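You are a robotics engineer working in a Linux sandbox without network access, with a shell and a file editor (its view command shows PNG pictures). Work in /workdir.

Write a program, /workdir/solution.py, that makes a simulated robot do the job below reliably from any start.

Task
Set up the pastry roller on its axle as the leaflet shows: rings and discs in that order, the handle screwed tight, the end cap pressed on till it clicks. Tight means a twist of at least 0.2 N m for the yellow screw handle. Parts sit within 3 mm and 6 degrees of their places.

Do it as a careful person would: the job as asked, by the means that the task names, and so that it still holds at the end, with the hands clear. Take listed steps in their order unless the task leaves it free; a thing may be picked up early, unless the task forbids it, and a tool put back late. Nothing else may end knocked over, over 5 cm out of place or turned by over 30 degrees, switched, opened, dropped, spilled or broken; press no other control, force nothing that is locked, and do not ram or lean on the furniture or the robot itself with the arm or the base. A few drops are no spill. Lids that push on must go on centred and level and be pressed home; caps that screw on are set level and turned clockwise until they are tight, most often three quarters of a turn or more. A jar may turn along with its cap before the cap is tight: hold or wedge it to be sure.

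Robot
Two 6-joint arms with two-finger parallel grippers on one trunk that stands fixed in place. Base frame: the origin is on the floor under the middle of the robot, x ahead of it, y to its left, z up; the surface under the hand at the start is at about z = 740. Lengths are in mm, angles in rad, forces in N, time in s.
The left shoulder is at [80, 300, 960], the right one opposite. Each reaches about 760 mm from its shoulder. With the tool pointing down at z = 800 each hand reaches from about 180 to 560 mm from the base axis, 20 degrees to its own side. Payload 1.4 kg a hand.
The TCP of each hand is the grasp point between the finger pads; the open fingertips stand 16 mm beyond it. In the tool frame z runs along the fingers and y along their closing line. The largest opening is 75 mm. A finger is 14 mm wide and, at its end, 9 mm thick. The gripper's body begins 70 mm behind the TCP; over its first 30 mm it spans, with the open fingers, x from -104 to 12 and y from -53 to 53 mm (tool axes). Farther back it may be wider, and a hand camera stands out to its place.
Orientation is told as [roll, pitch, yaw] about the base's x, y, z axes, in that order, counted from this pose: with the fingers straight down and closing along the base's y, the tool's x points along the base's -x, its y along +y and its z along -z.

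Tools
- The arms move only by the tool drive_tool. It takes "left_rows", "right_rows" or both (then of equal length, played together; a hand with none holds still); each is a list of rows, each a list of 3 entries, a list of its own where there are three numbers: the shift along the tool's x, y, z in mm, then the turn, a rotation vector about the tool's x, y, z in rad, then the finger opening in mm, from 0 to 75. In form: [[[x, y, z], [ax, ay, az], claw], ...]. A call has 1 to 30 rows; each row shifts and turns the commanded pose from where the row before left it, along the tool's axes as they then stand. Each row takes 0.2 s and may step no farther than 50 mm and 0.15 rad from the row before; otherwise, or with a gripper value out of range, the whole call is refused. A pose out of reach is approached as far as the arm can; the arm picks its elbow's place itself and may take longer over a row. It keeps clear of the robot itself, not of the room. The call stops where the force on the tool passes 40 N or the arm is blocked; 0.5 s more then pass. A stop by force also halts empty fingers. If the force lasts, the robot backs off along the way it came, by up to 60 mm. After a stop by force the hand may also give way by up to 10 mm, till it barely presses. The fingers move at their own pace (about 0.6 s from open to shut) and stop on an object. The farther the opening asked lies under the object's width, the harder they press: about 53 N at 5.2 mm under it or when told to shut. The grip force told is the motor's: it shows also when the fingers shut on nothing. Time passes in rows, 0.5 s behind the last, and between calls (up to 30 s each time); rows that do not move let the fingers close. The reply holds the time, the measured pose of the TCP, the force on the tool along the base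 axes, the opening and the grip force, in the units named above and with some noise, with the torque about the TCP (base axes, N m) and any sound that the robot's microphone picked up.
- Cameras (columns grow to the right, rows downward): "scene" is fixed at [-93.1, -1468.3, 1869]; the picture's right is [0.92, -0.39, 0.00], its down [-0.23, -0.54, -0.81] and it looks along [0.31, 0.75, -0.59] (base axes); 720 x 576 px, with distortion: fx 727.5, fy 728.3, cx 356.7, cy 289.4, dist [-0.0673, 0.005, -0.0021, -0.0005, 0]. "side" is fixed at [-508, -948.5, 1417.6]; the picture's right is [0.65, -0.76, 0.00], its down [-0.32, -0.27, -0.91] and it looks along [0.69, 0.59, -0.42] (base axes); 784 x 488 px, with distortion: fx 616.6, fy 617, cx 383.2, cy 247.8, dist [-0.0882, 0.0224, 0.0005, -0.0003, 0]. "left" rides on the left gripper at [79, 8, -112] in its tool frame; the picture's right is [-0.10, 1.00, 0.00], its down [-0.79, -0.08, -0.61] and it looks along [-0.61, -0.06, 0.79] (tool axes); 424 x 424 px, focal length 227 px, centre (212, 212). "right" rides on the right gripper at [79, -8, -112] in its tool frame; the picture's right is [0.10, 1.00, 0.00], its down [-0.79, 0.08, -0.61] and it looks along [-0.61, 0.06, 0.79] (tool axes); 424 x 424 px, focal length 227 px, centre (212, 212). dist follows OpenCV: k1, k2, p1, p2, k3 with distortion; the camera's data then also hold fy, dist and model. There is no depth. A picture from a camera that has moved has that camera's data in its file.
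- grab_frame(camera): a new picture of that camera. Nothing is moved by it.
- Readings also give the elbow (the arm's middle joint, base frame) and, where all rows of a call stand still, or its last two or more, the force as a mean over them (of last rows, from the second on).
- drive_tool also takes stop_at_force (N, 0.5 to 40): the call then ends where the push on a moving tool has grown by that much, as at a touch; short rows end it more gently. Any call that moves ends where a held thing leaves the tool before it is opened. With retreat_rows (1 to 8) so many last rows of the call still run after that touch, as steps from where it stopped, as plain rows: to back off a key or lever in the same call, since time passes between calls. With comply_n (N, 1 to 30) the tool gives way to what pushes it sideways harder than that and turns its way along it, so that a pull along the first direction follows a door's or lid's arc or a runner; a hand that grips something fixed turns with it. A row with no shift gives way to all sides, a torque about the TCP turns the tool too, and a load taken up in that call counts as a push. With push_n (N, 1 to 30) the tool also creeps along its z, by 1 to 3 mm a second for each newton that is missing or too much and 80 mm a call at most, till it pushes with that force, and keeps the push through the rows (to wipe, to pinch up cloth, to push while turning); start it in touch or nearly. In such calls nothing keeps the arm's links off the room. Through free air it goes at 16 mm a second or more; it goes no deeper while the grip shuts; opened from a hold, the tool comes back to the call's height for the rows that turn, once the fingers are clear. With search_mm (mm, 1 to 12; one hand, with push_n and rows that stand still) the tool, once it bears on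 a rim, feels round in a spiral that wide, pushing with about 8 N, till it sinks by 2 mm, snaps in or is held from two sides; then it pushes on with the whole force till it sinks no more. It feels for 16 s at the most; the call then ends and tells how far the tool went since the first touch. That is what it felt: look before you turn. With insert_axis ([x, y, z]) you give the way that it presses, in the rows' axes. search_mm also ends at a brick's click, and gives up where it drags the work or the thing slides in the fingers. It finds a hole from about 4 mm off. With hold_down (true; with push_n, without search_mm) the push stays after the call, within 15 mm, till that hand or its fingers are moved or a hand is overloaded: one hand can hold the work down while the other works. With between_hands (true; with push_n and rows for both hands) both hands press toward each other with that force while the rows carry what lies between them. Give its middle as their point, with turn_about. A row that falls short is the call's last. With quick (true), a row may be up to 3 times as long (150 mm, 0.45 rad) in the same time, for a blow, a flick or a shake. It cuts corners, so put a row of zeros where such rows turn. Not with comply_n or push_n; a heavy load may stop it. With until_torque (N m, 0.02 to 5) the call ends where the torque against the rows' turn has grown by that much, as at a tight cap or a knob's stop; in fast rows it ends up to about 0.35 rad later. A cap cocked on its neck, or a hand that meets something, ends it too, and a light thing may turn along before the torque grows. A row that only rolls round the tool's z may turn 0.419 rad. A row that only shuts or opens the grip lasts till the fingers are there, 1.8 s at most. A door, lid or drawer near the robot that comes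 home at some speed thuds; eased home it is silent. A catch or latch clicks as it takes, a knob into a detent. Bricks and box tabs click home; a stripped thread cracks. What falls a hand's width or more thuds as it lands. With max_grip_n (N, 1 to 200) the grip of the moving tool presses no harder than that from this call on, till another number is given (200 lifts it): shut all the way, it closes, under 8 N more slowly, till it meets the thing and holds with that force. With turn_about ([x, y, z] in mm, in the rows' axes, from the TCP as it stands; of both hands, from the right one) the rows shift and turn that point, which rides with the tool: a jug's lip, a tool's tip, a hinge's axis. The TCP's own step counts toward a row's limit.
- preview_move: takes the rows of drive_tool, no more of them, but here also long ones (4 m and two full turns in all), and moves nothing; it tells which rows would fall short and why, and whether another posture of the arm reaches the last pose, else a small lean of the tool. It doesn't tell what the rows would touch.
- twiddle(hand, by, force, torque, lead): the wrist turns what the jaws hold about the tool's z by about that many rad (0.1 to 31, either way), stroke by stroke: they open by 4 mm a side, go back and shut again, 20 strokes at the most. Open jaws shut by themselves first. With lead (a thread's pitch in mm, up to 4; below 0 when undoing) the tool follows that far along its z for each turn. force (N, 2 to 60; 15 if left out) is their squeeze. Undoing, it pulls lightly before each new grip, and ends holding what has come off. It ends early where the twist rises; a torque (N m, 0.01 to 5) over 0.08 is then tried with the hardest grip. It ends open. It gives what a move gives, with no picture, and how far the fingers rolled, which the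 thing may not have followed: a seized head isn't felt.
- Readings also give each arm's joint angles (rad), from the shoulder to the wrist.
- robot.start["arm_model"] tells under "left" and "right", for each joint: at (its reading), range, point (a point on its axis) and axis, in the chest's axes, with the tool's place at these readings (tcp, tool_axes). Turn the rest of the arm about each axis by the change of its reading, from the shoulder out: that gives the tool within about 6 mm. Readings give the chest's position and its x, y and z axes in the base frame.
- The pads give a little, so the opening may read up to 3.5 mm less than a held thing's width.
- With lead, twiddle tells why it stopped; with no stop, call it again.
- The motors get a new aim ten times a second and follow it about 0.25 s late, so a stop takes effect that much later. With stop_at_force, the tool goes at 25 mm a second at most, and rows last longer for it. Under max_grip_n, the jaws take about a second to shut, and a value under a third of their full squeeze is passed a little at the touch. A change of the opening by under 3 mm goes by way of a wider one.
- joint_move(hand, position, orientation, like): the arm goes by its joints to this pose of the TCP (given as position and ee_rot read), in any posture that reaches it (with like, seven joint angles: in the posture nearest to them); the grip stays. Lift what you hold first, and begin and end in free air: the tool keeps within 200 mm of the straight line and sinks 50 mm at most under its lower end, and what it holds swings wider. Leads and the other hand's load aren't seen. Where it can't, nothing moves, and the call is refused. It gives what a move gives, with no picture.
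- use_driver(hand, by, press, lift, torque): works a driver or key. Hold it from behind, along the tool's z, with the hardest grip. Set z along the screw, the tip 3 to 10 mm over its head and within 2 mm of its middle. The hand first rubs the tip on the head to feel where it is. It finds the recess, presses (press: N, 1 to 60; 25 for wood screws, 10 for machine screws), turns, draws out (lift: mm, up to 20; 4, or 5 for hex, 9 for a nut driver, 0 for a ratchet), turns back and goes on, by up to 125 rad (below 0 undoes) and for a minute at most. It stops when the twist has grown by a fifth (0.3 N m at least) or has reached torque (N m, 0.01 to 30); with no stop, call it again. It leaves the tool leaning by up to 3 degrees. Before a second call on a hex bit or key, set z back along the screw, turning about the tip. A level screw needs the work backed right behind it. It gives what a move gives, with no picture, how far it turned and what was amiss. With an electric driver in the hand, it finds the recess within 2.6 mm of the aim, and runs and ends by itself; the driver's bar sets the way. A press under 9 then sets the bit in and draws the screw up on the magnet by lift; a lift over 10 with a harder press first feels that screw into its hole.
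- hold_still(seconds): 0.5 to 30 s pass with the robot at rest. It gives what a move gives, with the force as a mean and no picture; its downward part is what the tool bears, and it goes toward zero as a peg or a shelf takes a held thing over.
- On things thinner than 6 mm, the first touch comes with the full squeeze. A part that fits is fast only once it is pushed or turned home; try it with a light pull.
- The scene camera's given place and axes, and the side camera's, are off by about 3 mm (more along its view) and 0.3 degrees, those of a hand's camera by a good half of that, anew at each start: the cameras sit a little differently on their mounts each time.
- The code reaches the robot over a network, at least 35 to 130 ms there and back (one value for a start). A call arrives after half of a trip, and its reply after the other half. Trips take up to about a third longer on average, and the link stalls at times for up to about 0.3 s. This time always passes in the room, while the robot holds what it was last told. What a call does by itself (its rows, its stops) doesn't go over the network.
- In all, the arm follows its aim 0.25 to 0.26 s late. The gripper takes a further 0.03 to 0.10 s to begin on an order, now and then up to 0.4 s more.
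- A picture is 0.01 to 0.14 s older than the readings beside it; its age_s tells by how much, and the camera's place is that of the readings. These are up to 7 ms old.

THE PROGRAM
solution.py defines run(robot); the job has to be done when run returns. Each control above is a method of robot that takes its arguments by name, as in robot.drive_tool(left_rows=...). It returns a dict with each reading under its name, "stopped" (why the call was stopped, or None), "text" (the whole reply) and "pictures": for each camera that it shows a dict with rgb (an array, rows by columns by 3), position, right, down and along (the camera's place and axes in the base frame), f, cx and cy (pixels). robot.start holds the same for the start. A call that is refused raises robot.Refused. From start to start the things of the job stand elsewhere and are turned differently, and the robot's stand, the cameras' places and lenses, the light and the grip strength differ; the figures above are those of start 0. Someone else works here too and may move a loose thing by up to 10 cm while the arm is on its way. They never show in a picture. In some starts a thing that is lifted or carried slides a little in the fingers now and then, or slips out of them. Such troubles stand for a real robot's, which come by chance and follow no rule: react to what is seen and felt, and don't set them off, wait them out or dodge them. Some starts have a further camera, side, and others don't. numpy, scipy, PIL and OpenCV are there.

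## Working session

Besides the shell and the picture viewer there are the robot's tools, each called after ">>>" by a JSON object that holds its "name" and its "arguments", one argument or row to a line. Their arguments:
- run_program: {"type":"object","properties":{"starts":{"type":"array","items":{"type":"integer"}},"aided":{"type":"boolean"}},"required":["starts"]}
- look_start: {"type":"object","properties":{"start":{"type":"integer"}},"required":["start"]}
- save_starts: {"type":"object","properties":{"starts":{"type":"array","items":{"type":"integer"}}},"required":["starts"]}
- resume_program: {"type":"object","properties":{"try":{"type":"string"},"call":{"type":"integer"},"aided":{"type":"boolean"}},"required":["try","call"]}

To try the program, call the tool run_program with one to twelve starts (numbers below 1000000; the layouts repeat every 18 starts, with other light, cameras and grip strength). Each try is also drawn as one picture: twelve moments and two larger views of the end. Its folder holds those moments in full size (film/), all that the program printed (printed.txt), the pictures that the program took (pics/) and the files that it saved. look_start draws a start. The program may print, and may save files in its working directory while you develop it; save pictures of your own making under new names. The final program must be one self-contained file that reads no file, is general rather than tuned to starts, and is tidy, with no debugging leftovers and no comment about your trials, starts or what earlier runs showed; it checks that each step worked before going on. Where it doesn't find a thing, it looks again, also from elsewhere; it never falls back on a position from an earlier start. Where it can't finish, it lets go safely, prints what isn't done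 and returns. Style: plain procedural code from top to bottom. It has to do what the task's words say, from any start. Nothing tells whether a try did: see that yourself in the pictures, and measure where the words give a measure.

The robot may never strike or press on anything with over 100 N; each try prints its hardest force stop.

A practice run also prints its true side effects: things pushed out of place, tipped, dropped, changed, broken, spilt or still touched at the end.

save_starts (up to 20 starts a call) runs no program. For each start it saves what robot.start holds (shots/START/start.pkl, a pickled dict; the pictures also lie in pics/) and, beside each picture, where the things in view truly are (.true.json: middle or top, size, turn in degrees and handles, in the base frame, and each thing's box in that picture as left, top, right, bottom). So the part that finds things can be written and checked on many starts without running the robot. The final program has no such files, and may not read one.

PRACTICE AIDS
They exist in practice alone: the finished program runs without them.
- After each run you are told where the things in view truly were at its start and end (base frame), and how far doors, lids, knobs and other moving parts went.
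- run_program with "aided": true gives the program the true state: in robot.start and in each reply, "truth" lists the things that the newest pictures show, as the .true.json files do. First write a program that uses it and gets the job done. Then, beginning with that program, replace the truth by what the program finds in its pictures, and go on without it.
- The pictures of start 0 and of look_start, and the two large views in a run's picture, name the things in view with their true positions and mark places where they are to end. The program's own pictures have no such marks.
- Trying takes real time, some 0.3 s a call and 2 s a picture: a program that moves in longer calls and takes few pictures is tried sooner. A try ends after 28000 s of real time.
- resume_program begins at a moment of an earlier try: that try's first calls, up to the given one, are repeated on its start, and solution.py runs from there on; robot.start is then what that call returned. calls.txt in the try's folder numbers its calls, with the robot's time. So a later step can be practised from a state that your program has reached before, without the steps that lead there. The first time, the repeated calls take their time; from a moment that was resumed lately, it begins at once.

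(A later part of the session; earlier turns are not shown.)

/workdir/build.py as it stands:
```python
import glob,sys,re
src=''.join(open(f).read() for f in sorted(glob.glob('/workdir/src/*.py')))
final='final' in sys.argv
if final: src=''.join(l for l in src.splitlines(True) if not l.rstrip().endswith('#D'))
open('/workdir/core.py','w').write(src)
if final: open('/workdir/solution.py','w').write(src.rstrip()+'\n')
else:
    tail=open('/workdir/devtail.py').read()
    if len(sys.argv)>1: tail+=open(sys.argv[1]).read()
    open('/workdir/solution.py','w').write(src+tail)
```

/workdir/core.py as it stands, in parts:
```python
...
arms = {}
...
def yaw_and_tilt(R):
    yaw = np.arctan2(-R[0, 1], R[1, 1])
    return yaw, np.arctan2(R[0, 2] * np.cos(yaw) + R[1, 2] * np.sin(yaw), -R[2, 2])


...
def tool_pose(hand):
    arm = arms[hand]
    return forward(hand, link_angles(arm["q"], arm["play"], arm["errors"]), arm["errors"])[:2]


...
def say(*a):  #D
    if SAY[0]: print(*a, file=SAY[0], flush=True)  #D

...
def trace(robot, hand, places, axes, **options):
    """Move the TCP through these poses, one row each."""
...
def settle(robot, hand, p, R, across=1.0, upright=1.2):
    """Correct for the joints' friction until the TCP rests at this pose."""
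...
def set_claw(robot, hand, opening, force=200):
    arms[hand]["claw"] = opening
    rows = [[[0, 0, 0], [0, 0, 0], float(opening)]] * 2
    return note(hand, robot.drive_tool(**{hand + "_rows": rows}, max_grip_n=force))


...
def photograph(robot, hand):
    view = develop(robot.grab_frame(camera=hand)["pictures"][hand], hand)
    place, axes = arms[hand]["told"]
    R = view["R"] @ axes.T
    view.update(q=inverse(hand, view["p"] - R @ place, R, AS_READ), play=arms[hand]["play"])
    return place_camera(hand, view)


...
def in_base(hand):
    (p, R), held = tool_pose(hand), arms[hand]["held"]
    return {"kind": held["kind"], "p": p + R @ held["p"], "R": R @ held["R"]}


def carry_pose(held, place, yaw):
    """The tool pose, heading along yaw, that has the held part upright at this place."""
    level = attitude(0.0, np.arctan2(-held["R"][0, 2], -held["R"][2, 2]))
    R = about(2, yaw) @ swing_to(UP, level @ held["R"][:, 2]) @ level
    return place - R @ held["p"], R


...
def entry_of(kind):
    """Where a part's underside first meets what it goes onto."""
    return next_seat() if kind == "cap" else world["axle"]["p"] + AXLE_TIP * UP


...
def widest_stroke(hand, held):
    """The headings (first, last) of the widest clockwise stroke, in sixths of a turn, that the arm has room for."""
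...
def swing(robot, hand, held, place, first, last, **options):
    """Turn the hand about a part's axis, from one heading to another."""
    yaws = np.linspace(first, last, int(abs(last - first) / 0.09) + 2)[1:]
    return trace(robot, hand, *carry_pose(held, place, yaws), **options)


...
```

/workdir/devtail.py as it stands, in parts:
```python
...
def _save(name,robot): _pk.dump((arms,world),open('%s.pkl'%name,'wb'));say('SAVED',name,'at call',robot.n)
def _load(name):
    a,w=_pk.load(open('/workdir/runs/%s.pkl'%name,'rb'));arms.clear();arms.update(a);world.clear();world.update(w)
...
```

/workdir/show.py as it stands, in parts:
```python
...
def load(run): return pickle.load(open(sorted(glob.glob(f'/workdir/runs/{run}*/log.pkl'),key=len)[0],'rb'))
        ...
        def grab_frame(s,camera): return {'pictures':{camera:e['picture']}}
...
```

```bash
cd /workdir; cat src/c_vision.py; python3 cmp.py 011_start0 0 99; cat show.py cmp.py lg.sh; ls runs/011_start0 runs/011_start0/pics
```

```text
# ---------------------------------------------------------------- pictures

def colour_masks(image):
    red, green, blue = np.moveaxis(image, -1, 0)
    warm, mild, value = np.log(red / green), np.log(green / blue), image.max(-1)
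    grey = (abs(warm - 0.01) < 0.09) & (abs(mild - 0.01) < 0.14)
    masks = {
        "yellow": (mild > 0.7) & (warm < 0.12 + 0.16 * mild) & (warm > -0.1) & (value > 45),
        "orange": (warm > 0.42) & (mild > 0.45) & (warm > 0.2 + 0.2 * mild) & (value > 60),
        "green": (warm < -0.25) & (mild > 0.38) & (value > 25),
        "blue": (mild < -0.2) & (warm < -0.2) & (value > 30),
        "white": grey & (value > 125),
        "grey": grey & (value > 45),
        "black": (value < 85) & (abs(warm) < 0.25) & (abs(mild) < 0.25),
        "wood": (warm > 0.13) & (warm < 0.5) & (mild > 0.15) & (mild < 0.62) & (value > 45),
        "table": (warm < -0.09) & (warm > -0.3) & (mild > -0.06) & (mild < 0.22) & (value > 70),
    }
    return {name: mask.astype(np.float32) for name, mask in masks.items()}


def axes_of(picture):
    u, _, v = np.linalg.svd(np.array([picture["right"], picture["down"], picture["along"]]).T)
    return u @ v


def develop(picture, camera):
    """Turn a picture into a view: colours balanced on the mint table top, sorted into masks."""
    raw = picture["rgb"].astype(np.float32) + 2
    warm, mild = np.log(raw[..., 0] / raw[..., 1]), np.log(raw[..., 1] / raw[..., 2])
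    table = (warm < -0.05) & (warm > -0.35) & (mild > -0.05) & (mild < 0.35) & (raw[..., 1] > 70)
    gains = world.setdefault("gains", {})
    if table.mean() > 0.04:
        gains[camera] = np.float32([142, 170, 162]) / np.median(raw[table], 0)
    image = raw * gains.get(camera, np.float32(1))
    return {"image": image, "masks": colour_masks(image), "p": np.array(picture["position"], float),
            "R": axes_of(picture), "f": np.array([picture["f"], picture.get("fy", picture["f"])]),
            "centre": np.array([picture["cx"], picture["cy"]]) - 0.5,
            "dist": np.array(picture.get("dist", np.zeros(5)), float), "in_front": []}


def project(view, points):
    local = (points - view["p"]) @ view["R"]
    x, y = np.moveaxis(local[..., :2] / np.maximum(local[..., 2:], 5), -1, 0)
    k1, k2, p1, p2, k3 = view["dist"]
    r = np.minimum(x * x + y * y, 2)
    stretch = 1 + r * (k1 + r * (k2 + r * k3))
    bent = np.stack([x * stretch + 2 * p1 * x * y + p2 * (r + 2 * x * x),
                     y * stretch + p1 * (r + 2 * y * y) + 2 * p2 * x * y], -1)
    return view["centre"] + view["f"] * bent


def back_project(view, pixels, z):
    flat = cv2.undistortPoints(((pixels - view["centre"]) / view["f"])[:, None], np.eye(3), view["dist"])[:, 0]
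    rays = np.c_[flat, np.ones(len(flat))] @ view["R"].T
    return view["p"] + rays * ((z - view["p"][2]) / np.minimum(rays[:, 2:], -1e-3))


def sample(image, pixels):
    grid = pixels.reshape(-1, pixels.shape[-2], 2).astype(np.float32)
    values = [cv2.remap(image, grid[i:i + 30000], None, cv2.INTER_LINEAR) for i in range(0, len(grid), 30000)]
    return np.concatenate(values).reshape(pixels.shape[:-1] + image.shape[2:])


def in_picture(view, pixels, border=4):
    size = np.array(view["image"].shape[1::-1])
    return ((pixels > border) & (pixels < size - 1 - border)).all(-1)


# ---------------------------------------------------------------- shapes

def ring_shape(colour, face, radius, bevel):
    return [(colour, np.vstack([drum(face, 0, 18), drum(radius, bevel, 18 - bevel)]))]


FINGERTIP = np.array([[6.5, 0, 14.5], [6.5, 2.5, 14.5], [-5, 0, 15.4], [7.1, 0, -12], [7.1, 6.7, -12], [-26.7, 0, -12]])
FINGER = np.vstack([FINGERTIP, [[x, y, -66] for x in (-68, 12) for y in (0, 34)]])
PALM = np.array([[x, y, z] for x in (-104, 14) for y in (-72, 72) for z in (-100, -64)], float)


def finger_pair(finger, opening):
    return [(finger + [0, opening / 2, 0]) * [1, side, 1] for side in (-1, 1)]


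# Each kind of thing as convex pieces with their colours, standing on its own origin.
SHAPES = {
    "white": [("white", circle(28.2, 9.7))],
    "disc": [("yellow", drum(13, 0, 10))]
            + [("yellow", drum(9.5, 4.1, 6.5, 24) + centre) for centre in circle(16.75, 0, 12)],
    "orange": ring_shape("orange", 20.6, 23.2, 1.5),
    "green": ring_shape("green", 21.2, 23.5, 2.3),
    "blue": ring_shape("blue", 21.3, 23.8, 1.5),
    "handle": [("yellow", np.vstack([drum(16.2, 0, 6), drum(17, 0.8, 5.2)])),
               ("yellow", drum(13.9, 6, 57, 6)), ("yellow", drum(4.5, 57, 64))],
    "cap": [("black", np.vstack([drum(13.6, 0, 13), circle(10, 15.7)]))],
    "fingertips": [("black", tip) for tip in finger_pair(FINGERTIP, 75)],
    "board": [("wood", slab(121.75, 7, 7))],
    "axle": [("yellow", drum(16.6, 69.6, AXLE_SEAT)), ("yellow", drum(12.9, 45, 69.6)),
             ("any", drum(5.9, AXLE_SEAT, 185)), ("any", drum(3.5, 185, AXLE_TIP))],
}
SHAPES.update({"close " + kind: SHAPES[kind] + [("any", circle(6.8, HEIGHT[kind]))] for kind in ORDER})
SHAPES.update({"close white": [("any", drum(27.8, 0.4, 9.6)), ("any", circle(27.8, 9.7)), ("any", circle(6.8, 10))],
               "close handle": SHAPES["handle"], "close cap": SHAPES["cap"]})
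SYMMETRY = {"disc": np.pi / 6, "handle": np.pi / 3}


def new_thing(kind, p, yaw=0.0):
    return {"kind": kind, "p": np.array(p, float), "R": about(2, yaw)}


def pieces(thing):
    return [(colour, thing["p"] + points @ thing["R"].T) for colour, points in SHAPES[thing["kind"]]]


def paint(canvas, view, points, value):
    pixels = np.clip(project(view, points), -3000, 3000)
    cv2.fillConvexPoly(canvas, cv2.convexHull(np.int32(np.round(pixels * 16))), value, shift=4)


def outline(view, points):
    """Points along a convex piece's outline, two pixels apart, with their outward normals."""
    pixels = project(view, points)
    first = cv2.convexHull(pixels.astype(np.float32), returnPoints=False).ravel()
    second = np.roll(first, -1)
    sides = pixels[second] - pixels[first]
    ends = np.r_[0, np.cumsum(norm(sides))]
    places = np.arange(1, ends[-1], max(2, ends[-1] / 500))
    k = np.searchsorted(ends, places) - 1
    share = ((places - ends[k]) / norm(sides)[k])[:, None]
    normals = sides[k, ::-1] * [1, -1] / norm(sides)[k, None]
    return points[first[k]] * (1 - share) + points[second[k]] * share, normals


def visible_outlines(view, things, others):
    """For each thing, the stretches of its outline that nothing known hides: (index, colour, points, normals)."""
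    layers = [(norm(points.mean(0) - view["p"]) + 1e4 * (thing["kind"] == "board"), index, colour, points)
              for index, thing in enumerate(things + others) for colour, points in pieces(thing)
              if ((points - view["p"]) @ view["R"][:, 2]).min() > 15]
    layers.sort(key=lambda layer: -layer[0])
    canvas = np.full(view["image"].shape[:2], -1, np.int32)
    for rank, layer in enumerate(layers):
        paint(canvas, view, layer[3], rank)
    for points in view["in_front"]:
        paint(canvas, view, points, len(layers))
    colours = np.array([layer[2] for layer in layers] + ["", ""])
    found = []
    for rank, (_, index, colour, points) in enumerate(layers):
        if index < len(things):
            points, normals = outline(view, points)
            pixels = project(view, points)
            free = in_picture(view, pixels)
            for step in (1.6, 3):
                column, row = np.int32(np.round(pixels + step * normals) * free[:, None]).T
                beyond = canvas[row, column]
                free &= (beyond <= rank) & ((colours[beyond] != colour) | (beyond == rank) | (colour == "any"))
            if free.any():
                found.append((index, colour, points[free], normals[free]))
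    return found


def find_edges(view, colour, pixels, normals, reach):
    """How far along each normal the edge of this colour lies, and whether there is one."""
    steps = np.arange(-reach - 2.5, reach + 2.6, 0.5)
    line = pixels[:, None] + steps[:, None] * normals[:, None]
    profile, rows, k = sample(view["image"], line), np.arange(len(line)), np.arange(5, len(steps) - 5)
    contrast = np.minimum(norm(profile[:, k - 2] - profile[:, k + 2]) / 22, 1.2)
    contrast += 0.002 * norm(profile[:, k - 1] - profile[:, k + 1])
    if colour != "any":
        total = np.c_[np.zeros(len(line)), np.cumsum(sample(view["masks"][colour], line), 1)]
        coloured = (total[:, k] - total[:, k - 5] - total[:, k + 6] + total[:, k + 1]) / 5
        contrast = 0.6 * (contrast + coloured) if view.get("close up") else coloured
    best = np.argmax(contrast - 0.25 * abs(steps[k]) / reach, 1)
    window = profile[rows[:, None], k[best, None] + np.arange(-5, 6)]
    inside, outside = window[:, :2].mean(1), window[:, -2:].mean(1)
    jump = inside - outside
    share = np.einsum("nsc,nc->ns", window - outside[:, None], jump) / (norm(jump)[:, None] ** 2 + 1)
    offsets = steps[k[best]] - 2.75 + 0.5 * np.clip(share, 0, 1).sum(1)
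    found = (contrast[rows, best] > 0.6) & (norm(jump) > 12) & in_picture(view, pixels + offsets[:, None] * normals)
    if colour == "wood":
        found &= colour_masks(outside + 1)["table"] > 0
    return offsets, found


def nudged(body, change):
    return {**body, "p": body["p"] + change[:3], "R": rotation(change[3:]) @ body["R"]}


def align(view, things, spreads, camera_spread=0.0, others=(), reaches=(6, 4, 2.5, 2)):
    """Fit the things and the camera to the picture's edges.

    A spread is a 6 x 6 matrix, or its diagonal, that tells how far a body may shift and turn.
    Gives the fitted view and things, the share of each outline that was matched, and the covariance.
    """
    prior = np.zeros((6 * len(things) + 7,) * 2)
    for i, spread in enumerate([camera_spread, *spreads]):
        prior[6 * i:6 * i + 6, 6 * i:6 * i + 6] = spread if np.ndim(spread) == 2 else np.eye(6) * spread
    prior[-1, -1] = 0.25
    x, information = np.zeros(len(prior)), np.eye(len(prior))
    matched, expected = np.zeros(len(things)), np.zeros(len(things))

    def bodies():
        change = (prior @ x)[:-1].reshape(-1, 6)
        return nudged(view, change[0]), [nudged(thing, c) for thing, c in zip(things, change[1:])]

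    for reach in reaches:
        seen, placed = bodies()
        rows, misses, owners = [np.zeros((0, len(x)))], [np.zeros(0)], [np.zeros(0, int)]
        expected[:] = 0
        for index, colour, points, normals in visible_outlines(seen, placed, list(others)):
            pixels = project(seen, points)
            offsets, found = find_edges(seen, colour, pixels, normals, reach)
            slope = np.stack([((project(seen, points + 0.1 * e) - pixels) * normals).sum(1) for e in np.eye(3)], 1) * 10
            row = np.zeros((len(points), len(x)))
            row[:, :6] = -np.c_[slope, np.cross(points - seen["p"], slope)]
            row[:, 6 * index + 6:6 * index + 12] = np.c_[slope, np.cross(points - placed[index]["p"], slope)]
            row[:, -1] = 1
            rows.append(row[found] @ prior)
            misses.append(offsets[found])
            owners.append(np.full(found.sum(), index))
            expected[index] += len(points)
        rows, misses, owners = np.vstack(rows), np.concatenate(misses), np.concatenate(owners)
        misses = misses + rows[:, :-1] @ x[:-1]
        for scale in (reach, reach / 2, reach / 3, reach / 3):
            weights = 1 / (1 + ((misses - rows @ x) / scale) ** 2) / max(0.8, reach / 3) ** 2
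            information = np.eye(len(x)) + rows.T @ (rows * weights[:, None])
            x = np.linalg.solve(information, rows.T @ (weights * misses))
        matched = np.bincount(owners, abs(misses - rows @ x) < 1, len(things))
    return *bodies(), matched / np.maximum(expected, 12), prior @ np.linalg.inv(information) @ prior.T


def fit_thing(view, thing, spread, others=(), reaches=(8, 5, 3, 2, 2)):
    """Fit one thing, trying its lobes or corners both ways. Gives the thing and the share matched."""
    turns = (0, SYMMETRY[thing["kind"]] / 2) if thing["kind"] in SYMMETRY else (0,)
    fits = [align(view, [{**thing, "R": thing["R"] @ about(2, turn)}], [spread], 0.0, others, reaches)
            for turn in turns]
    best = max(fits, key=lambda fit: fit[2][0])
    return best[1][0], best[2][0]


def fit_closely(view, part, spread, others=(), reaches=(3, 2, 2)):
    """Fit a part that is nearly in place, also by its hole and by edges that gloss or shade has paled."""
    model = {**part, "kind": "close " + part["kind"]}
    _, (fitted,), (share,), _ = align({**view, "close up": True}, [model], [spread], 0.0, others, reaches)
    return {**fitted, "kind": part["kind"], "score": share}


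# show.py run n1,n2,.. [x0,y0,x1,y1] [scale] [cols] [raw]
from core import *
import pickle,sys,glob
def load(run): return pickle.load(open(sorted(glob.glob(f'/workdir/runs/{run}*/log.pkl'),key=len)[0],'rb'))
def restore(e):
    a,w=pickle.loads(e['state']);arms.clear();arms.update(a);world.clear();world.update(w)
    class R:
        def grab_frame(s,camera): return {'pictures':{camera:e['picture']}}
    return photograph(R(),e['cam']) if e['cam'] in SIDE else develop(e['picture'],e['cam'])
def tile(e,v,things,box,sc,label=''):
    x0,y0,x1,y1=box;im=cv2.resize(e['picture']['rgb'][y0:y1,x0:x1,::-1],None,fx=sc,fy=sc,interpolation=cv2.INTER_CUBIC)
    for i,c,P,n in (visible_outlines({**v,'in_front':[]},things,[]) if things else []):
        for u in (project(v,P)-[x0,y0]+.5)*sc: cv2.circle(im,(int(u[0]),int(u[1])),1 if sc>2.5 else 0,(255,0,255),-1)
    cv2.putText(im,str(e['n'])+label,(3,14),0,.5,(0,0,255),2);return im
def sheet(T,cols,name='v/a.png'):
    T=T+[0*T[0]]*(-len(T)%cols);cv2.imwrite('/workdir/'+name,np.vstack([np.hstack(T[i:i+cols]) for i in range(0,len(T),cols)]))
if __name__=='__main__':
    L=load(sys.argv[1]);ns=list(map(int,sys.argv[2].split(',')));a=sys.argv[3:]+[None]*4
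    box=list(map(int,a[0].split(','))) if a[0] else [0,0,424,300];sc=float(a[1] or 1);T=[]
    for e in L['log']:
        if e['n'] in ns:
            v=restore(e);h=e['cam'];th=[world['board']]+fixtures()+world['parts']
            if h in SIDE and arms[h]['held']: th.append(in_base(h))
            T.append(tile(e,v,[] if a[3] else th,box,sc))
    sheet(T,int(a[2] or 3))
from show import *
from s1 import KN
def things(t): return t['things'] if isinstance(t,dict) else t
def gauge(L):
    T=things(L['truth']);c=np.array([x['centre'][:2] for x in T if KN.get(x['name']) in('disc','white') and x['centre'][2]==761]);P=pegs()[:,:2];m=P[np.argmin(norm(P[:,None]-c),0)]
    a=np.angle(((c-c.mean(0))@[1,1j]*np.conj((m-m.mean(0))@[1,1j])).sum());return lambda p:np.r_[about(2,a)[:2,:2]@(p[:2]-m.mean(0))+c.mean(0),p[2]]
if __name__=='__main__':
  L=load(sys.argv[1]);lo,hi=(int(a) for a in sys.argv[2:4])
  for e in L['log']:
    h=e['cam']
    if h not in SIDE or not lo<=e['n']<=hi: continue
    v=restore(e)
    if not arms[h]['held']: continue
    G=gauge(L);b=in_base(h);C=b['p']+b['R'][:,2]*HEIGHT[b['kind']]/2;T=things(e['truth'])
    t=min((x for x in T if KN.get(x['name'])==b['kind']),key=lambda x:norm(G(C)-x['centre']));A=[x['centre'] for x in things(L['truth']) if 'axle' in x['name']]
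    print(e['n'],b['kind'],'est-true',G(C)-t['centre'],'tilt',t['tilt'],'true-axle',np.array(t['centre'])[:2]-A[0][:2] if A else '','est-axle',(C-world['axle']['p'])[:2],'z',t['centre'][2],'axle err',(G(world['axle']['p'])-A[0])[:2] if A else '')
#!/bin/bash
# lg.sh run [from-pattern]
grep -v "bearing\|refit\|travel\|\] picture\|axle?\|SAVED" runs/$1/say.txt | cut -c1-${2:-150} | sed 's/  */ /g' | awk '/settle/{n++;l=$0;next}{if(n)print " settle x" n substr(l,8);n=0;print}'
runs/011_start0:
b0.pkl
b1.pkl
calls.txt
film
film.png
log.pkl
pics
printed.txt
say.txt
solution.py

runs/011_start0/pics:
246_right.json
246_right.png
248_right.json
248_right.png
250_right.json
250_right.png
254_right.json
254_right.png
259_right.json
259_right.png
260_scene.json
260_scene.png
262_scene.json
262_scene.png
264_scene.json
264_scene.png
265_right.json
265_right.pngTraceback (most recent call last):
  File "/workdir/cmp.py", line 14, in <module>
    G=gauge(L);b=in_base(h);C=b['p']+b['R'][:,2]*HEIGHT[b['kind']]/2;T=things(e['truth'])
  File "/workdir/cmp.py", line 5, in gauge
    T=things(L['truth']);c=np.array([x['centre'][:2] for x in T if KN.get(x['name']) in('disc','white') and x['centre'][2]==761]);P=pegs()[:,:2];m=P[np.argmin(norm(P[:,None]-c),0)]
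                                                                                                                                                                    ~~~~~~~~~^~
ValueError: operands could not be broadcast together with shapes (9,1,2) (0,) 
```

```bash
cd /workdir; python3 show.py 011_start0 2,4,8,13,19 0,0,424,424 1.2 3; cat runs/011_start0/printed.txt | tail -20; python3 - <<'E'
import pickle
L=pickle.load(open('/workdir/runs/011_start0/log.pkl','rb'))
for e in L['log']:
    t=e['truth'];t=t['things'] if isinstance(t,dict) else t
    print(e['n'],e['cam'],[(x['name'],x['centre'],x['yaw'],x['tilt']) for x in t if 'handle' in x['name'] or 'axle' in x['name'] or 'white' in x['name']])
print(L['log'][-2]['truth'])
E
```

```text
2 right [('white guide ring', [388.0, -432.0, 819.0], -143.0, 0), ('white guide ring', [388.0, -432.0, 922.0], -76.0, 0), ('yellow screw handle', [389.0, -433.0, 995.0], -166.0, 2), ('roller axle', [388.0, -432.0, 844.0], -90.0, 0)]
4 right [('white guide ring', [388.0, -432.0, 819.0], -143.0, 0), ('white guide ring', [388.0, -432.0, 922.0], -76.0, 0), ('yellow screw handle', [388.0, -433.0, 984.0], -166.0, 2), ('roller axle', [388.0, -432.0, 844.0], -90.0, 0)]
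8 right [('white guide ring', [388.0, -432.0, 819.0], -143.0, 0), ('white guide ring', [388.0, -432.0, 922.0], -76.0, 0), ('yellow screw handle', [387.0, -432.0, 977.0], -166.0, 2), ('roller axle', [388.0, -432.0, 844.0], -90.0, 0)]
13 right [('white guide ring', [388.0, -432.0, 819.0], -143.0, 0), ('white guide ring', [389.0, -432.0, 922.0], -76.0, 0), ('yellow screw handle', [389.0, -431.0, 967.0], -166.0, 0), ('roller axle', [388.0, -432.0, 844.0], -90.0, 0)]
14 scene [('white guide ring', [388.0, -432.0, 819.0], -143.0, 0), ('white guide ring', [389.0, -432.0, 922.0], -76.0, 0), ('yellow screw handle', [389.0, -431.0, 967.0], -166.0, 0), ('roller axle', [388.0, -432.0, 844.0], -90.0, 0)]
16 scene [('white guide ring', [388.0, -432.0, 819.0], -145.0, 0), ('white guide ring', [389.0, -432.0, 922.0], -78.0, 0), ('yellow screw handle', [389.0, -432.0, 967.0], 134.0, 0), ('roller axle', [388.0, -432.0, 844.0], -93.0, 0)]
18 scene [('white guide ring', [388.0, -433.0, 819.0], -146.0, 0), ('white guide ring', [388.0, -433.0, 922.0], -78.0, 0), ('yellow screw handle', [389.0, -433.0, 967.0], 74.0, 0), ('roller axle', [388.0, -432.0, 844.0], -93.0, 0)]
19 right [('white guide ring', [388.0, -433.0, 819.0], -146.0, 0), ('white guide ring', [388.0, -433.0, 922.0], -78.0, 0), ('yellow screw handle', [389.0, -433.0, 967.0], 74.0, 0), ('roller axle', [388.0, -432.0, 844.0], -93.0, 0)]
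[{'name': 'white guide ring', 'centre': [388.0, -433.0, 819.0], 'size': [56.0, 56.0, 10.0], 'yaw': -146.0, 'tilt': 0, 'foot_top_z': [814.0, 824.0]}, {'name': 'yellow fluted disc', 'centre': [388.0, -433.0, 829.0], 'size': [53.0, 53.0, 10.0], 'yaw': -160.0, 'tilt': 0, 'foot_top_z': [824.0, 834.0]}, {'name': 'orange ribbed ring', 'centre': [388.0, -432.0, 843.0], 'size': [48.0, 48.0, 18.0], 'yaw': -142.0, 'tilt': 0, 'foot_top_z': [834.0, 852.0]}, {'name': 'yellow fluted disc', 'centre': [388.0, -433.0, 884.0], 'size': [53.0, 53.0, 10.0], 'yaw': -137.0, 'tilt': 0, 'foot_top_z': [879.0, 890.0]}, {'name': 'green dotted ring', 'centre': [389.0, -433.0, 871.0], 'size': [48.0, 48.0, 18.0], 'yaw': -55.0, 'tilt': 0, 'foot_top_z': [861.0, 880.0]}, {'name': 'yellow fluted disc', 'centre': [388.0, -433.0, 912.0], 'size': [53.0, 53.0, 10.0], 'yaw': -70.0, 'tilt': 0, 'foot_top_z': [907.0, 918.0]}, {'name': 'blue grooved ring', 'centre': [388.0, -432.0, 898.0], 'size': [48.0, 48.0, 18.0], 'yaw': 31.0, 'tilt': 0, 'foot_top_z': [889.0, 908.0]}, {'name': 'yellow fluted disc', 'centre': [388.0, -433.0, 857.0], 'size': [53.0, 53.0, 10.0], 'yaw': -159.0, 'tilt': 0, 'foot_top_z': [851.0, 862.0]}, {'name': 'white guide ring', 'centre': [388.0, -433.0, 922.0], 'size': [56.0, 56.0, 10.0], 'yaw': -78.0, 'tilt': 0, 'foot_top_z': [917.0, 928.0]}, {'name': 'yellow screw handle', 'centre': [389.0, -433.0, 967.0], 'size': [34.0, 34.0, 64.0], 'yaw': 74.0, 'tilt': 0, 'foot_top_z': [935.0, 999.0]}, {'name': 'black end cap', 'centre': [489.0, -537.0, 749.0], 'size': [28.0, 28.0, 18.0], 'yaw': -15.0, 'tilt': 0, 'foot_top_z': [740.0, 757.0]}, {'name': 'roller axle', 'centre': [388.0, -432.0, 844.0], 'size': [34.0, 34.0, 193.0], 'yaw': -93.0, 'tilt': 0, 'foot_top_z': [748.0, 941.0]}, {'name': 'wooden peg board',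 'centre': [406.0, -227.0, 751.0], 'size': [244.0, 244.0, 23.0], 'yaw': -94.0, 'tilt': 0, 'foot_top_z': [740.0, 763.0]}, {'name': 'clear gift box', 'centre': [383.0, 278.0, 758.0], 'size': [162.0, 162.0, 36.0], 'yaw': -90.0, 'tilt': 0, 'foot_top_z': [740.0, 776.0]}, {'name': 'leaflet', 'centre': [767.0, -279.0, 873.0], 'size': [420.0, 193.0, 265.0], 'yaw': -91.0, 'tilt': 0, 'foot_top_z': [740.0, 1005.0]}, {'name': 'red divider strip', 'centre': [517.0, 373.0, 760.0], 'size': [154.0, 3.0, 24.0], 'yaw': -90.0, 'tilt': 0, 'foot_top_z': [748.0, 772.0]}]
```

View /workdir/v/a.png

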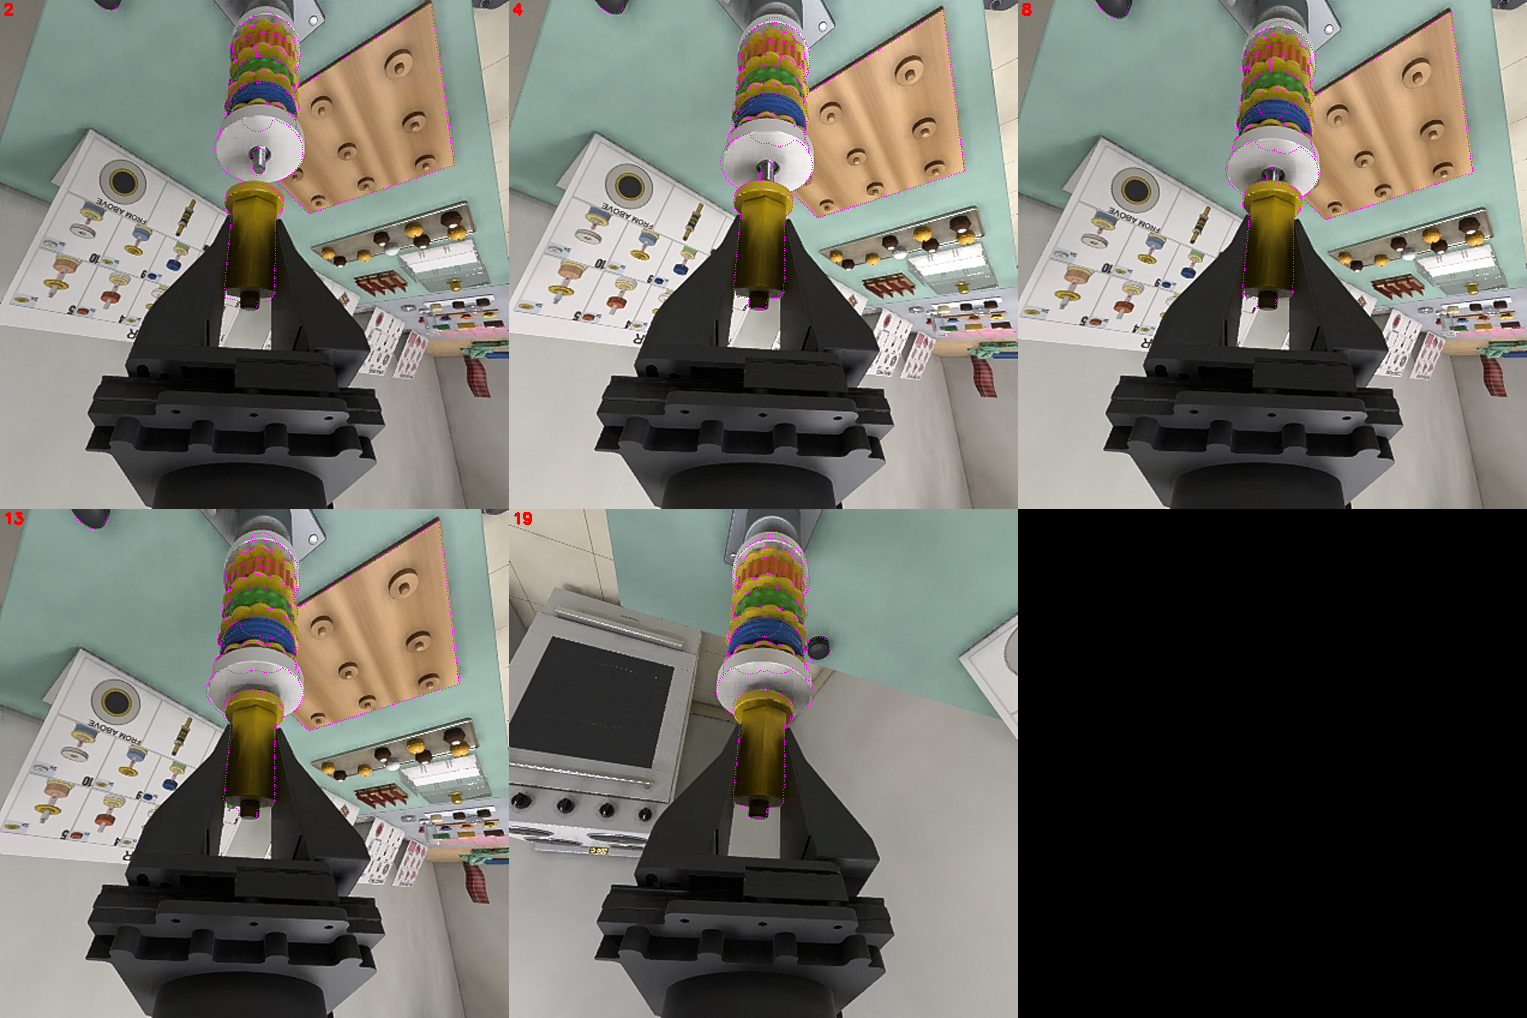

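```bash
cd /workdir; tail -5 runs/011_start0/calls.txt; cat > x2.py <<'E'
def T(robot,h,tag):
    robot.grab_frame(camera='scene');r=robot.last;t=r['truth'];t=t['things'] if isinstance(t,dict) else t
    say(tag,[(x['name'][-6:],x['centre'],x['yaw'],x['tilt']) for x in t if 'handle' in x['name'] or 'axle' in x['name']])
def S(h,held,tag):
    a=arms[h];p,R=tool_pose(h);say(tag,'base',p+R@held['p']-entry_of('handle'),'yaw %.1f'%np.degrees(yaw_and_tilt(R)[0]),'F',a['force'],'T',a['torque'],'lag',(a['aim']-a['q'])*1000,a['width'])
@_wrap
def run(robot):
    _load('011_start0/b1');h='right';arm=arms[h];held=arm['held']
    first,last=widest_stroke(h,held);tip=entry_of('handle')
    now=last
    for k in range(24):
        z=in_base(h)['p'][2];place=np.r_[tip[:2],z]
        set_claw(robot,h,44)
        swing(robot,h,held,place,now,first)
        settle(robot,h,*carry_pose(held,place,first))
        set_claw(robot,h,0);S(h,held,'grip')
        _save('s%d'%k,robot)
        yaws=np.linspace(first,last,30)
        r=trace(robot,h,*carry_pose(held,place,yaws),push=4,until_torque=0.3);S(h,held,'stroke %d'%k)
        now=yaw_and_tilt(tool_pose(h)[1])[0]
        T(robot,h,'  truth')
        if abs(now-last)>0.15: say(r['text'],r['stopped']);break
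    photograph(robot,h);_save('c1',robot)
E
python3 build.py x2.py
```

```text
227 394.0 s drive_tool
228 394.1 s grab_frame
229 397.1 s drive_tool
230 397.2 s grab_frame
231 397.4 s grab_frame
```

>>> {"name": "resume_program", "arguments": {
  "try": "011_start0",
  "call": 231,
  "aided": true
}}

```text
start 0: the program ran to its end; ended at 668 s after 98 calls; force stops 0; side effects: roller handle is still touched; picture: runs/012_start0/film.png
truly, at the start (base frame, mm): white guide ring middle [401.0, -313.0, 761.0], turned -94.0 degrees; yellow fluted disc middle [328.0, -135.0, 761.0], turned -94.0 degrees; orange ribbed ring middle [521.0, -450.0, 749.0], turned -167.0 degrees; yellow fluted disc middle [407.0, -227.0, 761.0], turned -94.0 degrees; green dotted ring middle [475.0, -41.0, 749.0], turned 1.0 degrees; yellow fluted disc middle [487.0, -320.0, 761.0], turned -94.0 degrees; blue grooved ring middle [320.0, -406.0, 749.0], turned 18.0 degrees; yellow fluted disc middle [322.0, -221.0, 761.0], turned -94.0 degrees; white guide ring middle [500.0, -148.0, 761.0], turned -94.0 degrees; yellow screw handle middle [624.0, -367.0, 772.0], turned 151.0 degrees; black end cap middle [489.0, -537.0, 749.0], turned -15.0 degrees; roller axle middle [388.0, -432.0, 844.0], turned -90.0 degrees; clear gift box middle [383.0, 278.0, 758.0], turned -90.0 degrees; yellow pineapple cookie middle [326.0, 126.0, 757.0], turned -90.0 degrees; brown cocoa cookie middle [392.0, 126.0, 757.0], turned -90.0 degrees; red divider strip middle [517.0, 373.0, 760.0], turned -90.0 degrees
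truly, at the end (base frame, mm): white guide ring middle [388.0, -432.0, 819.0], turned -147.0 degrees; yellow fluted disc middle [388.0, -432.0, 829.0], turned -161.0 degrees; orange ribbed ring middle [388.0, -431.0, 843.0], turned -144.0 degrees; yellow fluted disc middle [388.0, -431.0, 885.0], turned -139.0 degrees; green dotted ring middle [388.0, -431.0, 871.0], turned -57.0 degrees; yellow fluted disc middle [388.0, -431.0, 913.0], turned -73.0 degrees; blue grooved ring middle [388.0, -431.0, 899.0], turned 28.0 degrees; yellow fluted disc middle [388.0, -431.0, 857.0], turned -161.0 degrees; white guide ring middle [388.0, -431.0, 923.0], turned -82.0 degrees; yellow screw handle middle [388.0, -431.0, 960.0], turned 165.0 degrees; black end cap middle [489.0, -537.0, 749.0], turned -15.0 degrees; roller axle middle [388.0, -432.0, 844.0], turned -93.0 degrees; wooden peg board middle [406.0, -227.0, 751.0], turned -94.0 degrees; clear gift box middle [383.0, 278.0, 758.0], turned -90.0 degrees; leaflet middle [767.0, -279.0, 873.0], turned -91.0 degrees; red divider strip middle [517.0, 373.0, 760.0], turned -90.0 degrees
```

```bash
cd /workdir; ./lg.sh 012_start0 220
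```

```text
 [1] NOTE ['left_mean force: [0.16, -0.16, 0.12]', 'right_mean force: [-0.96, 0.02, 0.38]']
 settle x2 [-0.42 0.31 -0.51]
 [4] NOTE ['left_mean force: [0.04, 0.11, -0.05]', 'right_mean force: [-1.21, 0.96, 0.08]']
grip base [-0.64 0.42 -7.36] yaw 42.5 F [-1.5 1.5 0. ] T [-0.03 0. 0. ] lag [ -1.72 9.35 -7.86 -1.36 -10.63 -4.58] 23.1
stroke 0 base [-0.69 1. -8.03] yaw -77.3 F [-3. -0.5 1.5] T [-0.02 -0.14 0.06] lag [ 6.73 23.8 2.94 0.42 -2.15 14.05] 23.1
 truth [('handle', [389.0, -432.0, 966.0], -45.0, 0), ('r axle', [388.0, -432.0, 844.0], -93.0, 0)]
 [7] NOTE ['left_mean force: [-0.09, 0.03, -0.1]', 'right_mean force: [-0.99, -0.44, 0.65]']
 settle x1 [ 0.25 -0.6 -0.26]
 [9] NOTE ['left_mean force: [0.03, -0.17, 0.21]', 'right_mean force: [-0.96, 1.44, -0.28]']
grip base [ 0.4 -0.51 -7.52] yaw 42.5 F [-1.9 1.1 0.1] T [-0.04 0. -0.01] lag [ 1.81 9.7 -8.14 1.22 -5.26 -0.95] 23.1
stroke 1 base [-1.69 0.87 -8.75] yaw -77.0 F [-2.4 0.4 2.8] T [0.04 0.08 0.02] lag [ 6.66 31.85 -9.47 10.41 -4.18 20.68] 23.1
 truth [('handle', [388.0, -432.0, 966.0], -165.0, 0), ('r axle', [388.0, -432.0, 844.0], -94.0, 0)]
 [12] NOTE ['left_mean force: [-0.04, -0.07, -0.12]', 'right_mean force: [-1.39, 0.11, 0.24]']
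 settle x1 [ 0.4 0.32 -0.18]
 [14] NOTE ['left_mean force: [-0.01, -0.17, 0.11]', 'right_mean force: [-1.14, 1.25, -0.3]']
grip base [ 0.32 0.45 -8.92] yaw 42.4 F [-1.1 1.1 -0.5] T [-0.02 -0.01 0. ] lag [-0.27 6.69 -6.96 0.68 -6.29 -5.33] 22.7
stroke 2 base [-1.05 -0.54 -9.08] yaw -77.4 F [-4.1 -0.1 2.1] T [-0.01 -0.14 0.04] lag [10.18 21.94 5.13 0.35 -2.61 15.9 ] 22.7
 truth [('handle', [388.0, -432.0, 966.0], 76.0, 0), ('r axle', [388.0, -432.0, 844.0], -93.0, 0)]
 [17] NOTE ['left_mean force: [0.08, 0.18, -0.06]', 'right_mean force: [-1.14, -0.15, 0.95]']
 settle x1 [0.31 0.37 0.36]
 [19] NOTE ['left_mean force: [0.06, 0.02, 0.04]', 'right_mean force: [-1.21, 1.02, -0.17]']
grip base [ 0.4 -0.03 -8.45] yaw 42.4 F [-2. 1.5 -0.3] T [-0.03 -0.03 0.01] lag [ 1.25 11.7 -11.83 6.2 -3.72 -4.1 ] 22.9
stroke 3 base [-1.61 -0.29 -9.53] yaw -77.2 F [-2.3 1.5 2.8] T [0.03 0.01 0.05] lag [ 7.7 25.19 0.58 3.5 -5.04 17.12] 22.9
 truth [('handle', [388.0, -432.0, 965.0], -44.0, 0), ('r axle', [388.0, -432.0, 844.0], -93.0, 0)]
 [22] NOTE ['left_mean force: [-0.03, -0.1, -0.23]', 'right_mean force: [-1.49, -0.1, 0.06]']
 settle x1 [-0.2 -0.74 0.44]
 [24] NOTE ['left_mean force: [-0.2, -0.07, -0.06]', 'right_mean force: [-1.26, 1.34, -0.29]']
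grip base [-0.46 -0.79 -8.91] yaw 42.5 F [-1.4 1.6 0. ] T [ 0. -0.01 0.04] lag [ 0.77 10.94 -8.91 1.88 -8.15 -0.89] 22.8
stroke 4 base [-1.23 0.48 -9.88] yaw -76.8 F [-2.3 -0.7 2.2] T [-0.02 -0.06 0.06] lag [10.41 27.5 0.09 6.52 2.73 24.14] 22.8
 truth [('handle', [389.0, -432.0, 965.0], -162.0, 0), ('r axle', [388.0, -432.0, 844.0], -93.0, 0)]
 [27] NOTE ['left_mean force: [0.22, -0.08, 0.05]', 'right_mean force: [-1.37, -0.06, 0.42]']
 settle x1 [-0.52 -0.4 -0.24]
 [29] NOTE ['left_mean force: [0.09, 0.08, -0.08]', 'right_mean force: [-1.48, 0.94, -0.52]']
grip base [ -0.34 -0.67 -10.34] yaw 42.7 F [-1.5 0.6 -1.2] T [-0.03 0.01 -0.02] lag [ 1.48 9.22 -9.75 3.29 -8.38 0.13] 23.0
stroke 5 base [ -1.31 0.73 -11.22] yaw -77.3 F [-3. -0.4 1.9] T [-0.01 -0.04 0.05] lag [ 9.12 23.82 0.62 3.32 -1.91 12.35] 23.0
 truth [('handle', [389.0, -432.0, 964.0], 78.0, 0), ('r axle', [388.0, -432.0, 844.0], -93.0, 0)]
 [32] NOTE ['left_mean force: [0.02, 0.47, -0.06]', 'right_mean force: [-2.07, -0.22, 0.15]']
 settle x2 [ 0.53 -0.79 0.13]
 [35] NOTE ['left_mean force: [0.13, -0.01, -0.03]', 'right_mean force: [0.23, -0.61, -0.2]']
grip base [ 0.38 -0.55 -11.09] yaw 42.3 F [-0.4 -0.6 0.2] T [-0.05 -0.02 0.02] lag [ 8.6 -14.73 9.65 -7.89 -9.64 1.91] 23.2
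stroke 6 base [ -1.55 0.17 -12.09] yaw -77.3 F [-0.8 -0.1 2.4] T [ 0.01 -0.07 0.05] lag [ 9.99 20.07 7.25 0.33 -6.77 11.95] 23.2
 truth [('handle', [388.0, -432.0, 964.0], -42.0, 0), ('r axle', [388.0, -432.0, 844.0], -93.0, 0)]
 [38] NOTE ['left_mean force: [-0.16, -0.1, -0.03]', 'right_mean force: [-0.73, -0.11, 0.55]']
 settle x1 [0.31 0.39 0.14]
 [40] NOTE ['left_mean force: [-0.16, -0.16, 0.36]', 'right_mean force: [-1.01, 1.38, -0.31]']
grip base [ 0.2 0.82 -12.27] yaw 42.8 F [-1. 1.8 0.3] T [ 0.01 0.03 -0.01] lag [ 1.04 4.8 -3.51 0.04 -6.88 -1.08] 23.2
stroke 7 base [ -0.83 0.51 -12.97] yaw -77.1 F [-3.5 0.1 2.2] T [ 0. -0.11 0.03] lag [ 9.48 18.55 9.7 1.05 -3.21 15.14] 23.2
 truth [('handle', [389.0, -432.0, 964.0], -163.0, 0), ('r axle', [388.0, -432.0, 844.0], -93.0, 0)]
 [43] NOTE ['left_mean force: [0.1, -0.02, -0.17]', 'right_mean force: [-1.1, 0.06, 0.76]']
 settle x3 [0.08 0. 0.45]
 [47] NOTE ['left_mean force: [-0.16, 0.14, -0.19]', 'right_mean force: [1.34, -1.09, 0.61]']
grip base [ 0.23 0.36 -12.59] yaw 42.5 F [ 1.3 -1. 1. ] T [-0.06 -0.04 -0.04] lag [ 8.48 -15.76 16.26 0.52 4.04 8.65] 23.1
stroke 8 base [ -1.5 0.24 -13.86] yaw -77.5 F [-2.2 0.3 3.1] T [ 0. -0.07 0.04] lag [11.68 17.88 14.38 -1.79 -3.32 12.89] 23.1
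 truth [('handle', [388.0, -432.0, 963.0], 77.0, 0), ('r axle', [388.0, -432.0, 844.0], -93.0, 0)]
 [50] NOTE ['left_mean force: [0.13, 0.01, 0.07]', 'right_mean force: [-1.39, -0.35, 1.12]']
 settle x2 [-0.68 0.06 -0.5 ]
 [53] NOTE ['left_mean force: [-0.26, 0.05, 0.12]', 'right_mean force: [-1.73, 1.41, -0.41]']
grip base [ -1.38 -0.71 -14.93] yaw 42.5 F [-1.3 1. 1. ] T [ 0.04 -0.02 -0.04] lag [ 2.4 3.23 -0.31 -0.48 2.51 -2.17] 23.2
stroke 9 base [ -1.05 1.93 -15.83] yaw -77.3 F [-3.6 1.1 2.6] T [ 0.03 -0.11 0.03] lag [ 8.04 19.48 6.53 3.79 4.01 11.24] 23.2
 truth [('handle', [389.0, -432.0, 963.0], -44.0, 0), ('r axle', [389.0, -432.0, 844.0], -93.0, 0)]
 [56] NOTE ['left_mean force: [-0.09, -0.17, -0.27]', 'right_mean force: [-0.92, -0.13, 0.55]']
 settle x2 [ 0.31 -0.01 0.7 ]
 [59] NOTE ['left_mean force: [0.01, 0.09, 0.01]', 'right_mean force: [-0.49, 0.74, 0.13]']
grip base [ -0.25 -0.59 -15.43] yaw 42.4 F [-0.3 1.5 0. ] T [-0.03 0.03 -0.03] lag [ 1.92 5.3 -1.22 -0.1 -5.74 -4.66] 22.8
stroke 10 base [ -1.56 0.4 -16.13] yaw -77.2 F [-0.7 0.2 2.8] T [0.03 0.07 0.04] lag [10.35 24.13 6.45 2.35 2.73 15.75] 22.8
 truth [('handle', [388.0, -432.0, 962.0], -165.0, 0), ('r axle', [388.0, -432.0, 844.0], -93.0, 0)]
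 [62] NOTE ['left_mean force: [0.11, 0.11, -0.57]', 'right_mean force: [-0.93, 0.07, 0.81]']
 settle x2 [ 0.2 -0.28 -0.34]
 [65] NOTE ['left_mean force: [-0.04, 0.06, 0.25]', 'right_mean force: [-0.81, 0.22, 0.07]']
grip base [ 0.24 -0.27 -16.46] yaw 42.6 F [-0.3 0.4 -0.7] T [-0.04 0. 0. ] lag [ 9.47 6.52 -8.67 8.68 -5.02 -4.95] 23.0
stroke 11 base [ -1.47 0.27 -16.7 ] yaw -77.1 F [-3.7 0.7 1.6] T [-0.12 -0.11 0.04] lag [10.2 20. 5.45 4.62 -1.35 16.66] 23.0
 truth [('handle', [389.0, -432.0, 962.0], 76.0, 0), ('r axle', [388.0, -432.0, 844.0], -93.0, 0)]
 [68] NOTE ['left_mean force: [0.31, 0.2, -0.05]', 'right_mean force: [-0.96, 0.03, 1.01]']
 settle x1 [-0.89 0.15 0.25]
 [70] NOTE ['left_mean force: [0.09, 0.03, -0.03]', 'right_mean force: [-0.93, 0.85, -0.02]']
grip base [ -1.02 0.25 -16.46] yaw 42.5 F [-1.5 1.5 -0.2] T [ 0.03 0.01 -0.01] lag [ 3.22 5.45 -5.26 0.62 -4.46 -3.4 ] 23.1
stroke 12 base [ -0.48 0.89 -17.06] yaw -77.2 F [-2.7 0.1 2.2] T [ 0.01 -0.04 -0.01] lag [ 8.85 22.44 3.25 6.04 -0.79 14.21] 23.1
 truth [('handle', [389.0, -432.0, 961.0], -44.0, 0), ('r axle', [388.0, -432.0, 844.0], -93.0, 0)]
 [73] NOTE ['left_mean force: [0.15, 0.0, 0.02]', 'right_mean force: [-1.76, 0.06, 0.28]']
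 settle x1 [ 0.78 0.59 -0.41]
 [75] NOTE ['left_mean force: [-0.13, 0.33, 0.14]', 'right_mean force: [-1.87, 1.75, -0.32]']
grip base [ 1.12 0.39 -17.06] yaw 42.7 F [-1.8 1.5 -0.1] T [-0.01 -0.02 0. ] lag [ 1.88 5.81 -7.17 6.84 -1.9 -0.85] 23.3
stroke 13 base [ -1.43 -0.68 -17.95] yaw -77.4 F [-1.3 -0.9 1.6] T [-0.02 0. 0.04] lag [ 9.7 20.68 1.71 8.01 -5.23 13.36] 23.3
 truth [('handle', [388.0, -432.0, 961.0], -166.0, 0), ('r axle', [388.0, -432.0, 844.0], -93.0, 0)]
 [78] NOTE ['left_mean force: [0.08, 0.13, -0.09]', 'right_mean force: [-1.13, -0.12, 0.32]']
 settle x1 [0.42 0.21 0.08]
 [80] NOTE ['left_mean force: [0.24, -0.08, -0.04]', 'right_mean force: [-1.32, 1.44, -0.49]']
grip base [ 0.32 0.2 -17.9 ] yaw 42.5 F [-1.8 0.8 0.4] T [-0.01 0. -0.01] lag [-0.28 4.18 -4.75 4.73 -6.34 -6.72] 23.2
stroke 14 base [ -1.48 0.26 -18.57] yaw -77.0 F [-1.4 -1. 2.2] T [0.04 0.06 0.03] lag [10.54 24.24 -0.36 10.6 2.52 19.49] 23.2
 truth [('handle', [388.0, -432.0, 961.0], 75.0, 0), ('r axle', [388.0, -432.0, 844.0], -93.0, 0)]
 [83] NOTE ['left_mean force: [0.14, 0.21, 0.07]', 'right_mean force: [-1.59, -0.32, 0.04]']
 settle x1 [-0.51 -0.58 0.35]
 [85] NOTE ['left_mean force: [-0.05, -0.12, -0.19]', 'right_mean force: [-1.57, 1.56, -0.48]']
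grip base [ -0.61 -0.51 -18.45] yaw 42.8 F [-1. 1.2 -0.2] T [-0.05 -0.02 -0.01] lag [ 1.56 7.62 -8.8 5.43 -6.59 1.41] 23.2
stroke 15 base [ -1.09 1.07 -18.46] yaw -77.2 F [-2.7 0.2 3.5] T [ 0.01 -0.06 0.06] lag [ 7.18 22.02 6.28 2.26 -2.72 11.82] 23.2
 truth [('handle', [389.0, -432.0, 960.0], -45.0, 0), ('r axle', [388.0, -432.0, 844.0], -93.0, 0)]
 [88] NOTE ['left_mean force: [0.27, -0.05, 0.11]', 'right_mean force: [-1.06, -0.26, 0.81]']
 settle x1 [-0.18 -0.22 -0.06]
 [90] NOTE ['left_mean force: [-0.05, 0.24, 0.14]', 'right_mean force: [-1.56, 1.52, -0.39]']
grip base [ 0.13 0.01 -18.73] yaw 42.8 F [-0.4 0.9 -0.2] T [ 0.03 0.01 -0.04] lag [ 2.2 5.17 -6.74 4.91 -3.83 1.75] 23.0
stroke 16 base [ -0.87 0.36 -19.39] yaw -76.7 F [-3.2 -0.1 1.2] T [ 0. -0.11 0.12] lag [ 9.82 22.14 1.5 10.6 -0.16 25.36] 23.0
 truth [('handle', [389.0, -432.0, 960.0], -164.0, 0), ('r axle', [388.0, -432.0, 844.0], -93.0, 0)]
 [93] NOTE ['left_mean force: [-0.08, 0.16, 0.1]', 'right_mean force: [-1.64, -0.22, 0.03]']
 settle x1 [0.73 0.52 0.49]
 [95] NOTE ['left_mean force: [-0.27, 0.13, -0.1]', 'right_mean force: [-1.0, 1.04, -0.22]']
grip base [ 0.67 0.66 -18.88] yaw 42.7 F [-1.6 2. 0.6] T [ 0.01 -0.06 0.04] lag [ 0.83 3.59 -1.77 1.2 -3.27 -1.73] 22.9
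 [96] NOTE ['stopped in row 10 (right hand): the torque grew by the amount asked; the commanded pose is now the measured one']
stroke 17 base [ 0.29 0.76 -19.02] yaw 12.0 F [-1. 1.1 0.2] T [ 0.09 -0.02 -0.01] lag [0. 0. 0. 0. 0. 0.] 22.9
 truth [('handle', [388.0, -431.0, 960.0], 165.0, 0), ('r axle', [388.0, -432.0, 844.0], -93.0, 0)]
clock: 667.4
left_position: [210.8, 458.0, 1070.7]
left_ee_rot: [0.005, -0.359, 0.808]
left_wrist_force: [1.1, 0.7, 0.6]
left_ft_torque: [0.02, -0.03, 0.01]
left_width: 75.0
left_gripper_force: 0.1
left_joint angles: [-0.805, -0.297, 0.0, 1.705, 1.374, 1.578, 0.003]
left_elbow: [20.0, 258.1, 1213.3]
right_position: [380.7, -421.5, 947.3]
right_ee_rot: [0.082, -0.398, 0.14]
right_wrist_force: [-1.0, 1.1, 0.2]
right_ft_torque: [0.09, -0.02, -0.01]
right_width: 22.9
right_gripper_force: 53.2
right_joint angles: [-0.433, 0.145, 0.0, 1.799, 0.902, 1.288, -0.548]
right_elbow: [112.7, -328.3, 1222.9]
right joints allow a turn about the tool's z of: [2.793, -1.571]
chest position: [0.1, 0.0, 960.0]
chest axes: [[1.0, 0.0, 0.0], [0.0, 1.0, 0.0], [0.0, 0.0, 1.0]]
stopped in row 10 (right hand): the torque grew by the amount asked; the commanded pose is now the measured one stopped in row 10 (right hand): the torque grew by the amount asked; the commanded pose is now the measured 
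calls 98 real 505.87968826293945 cpu 2.268751939
```

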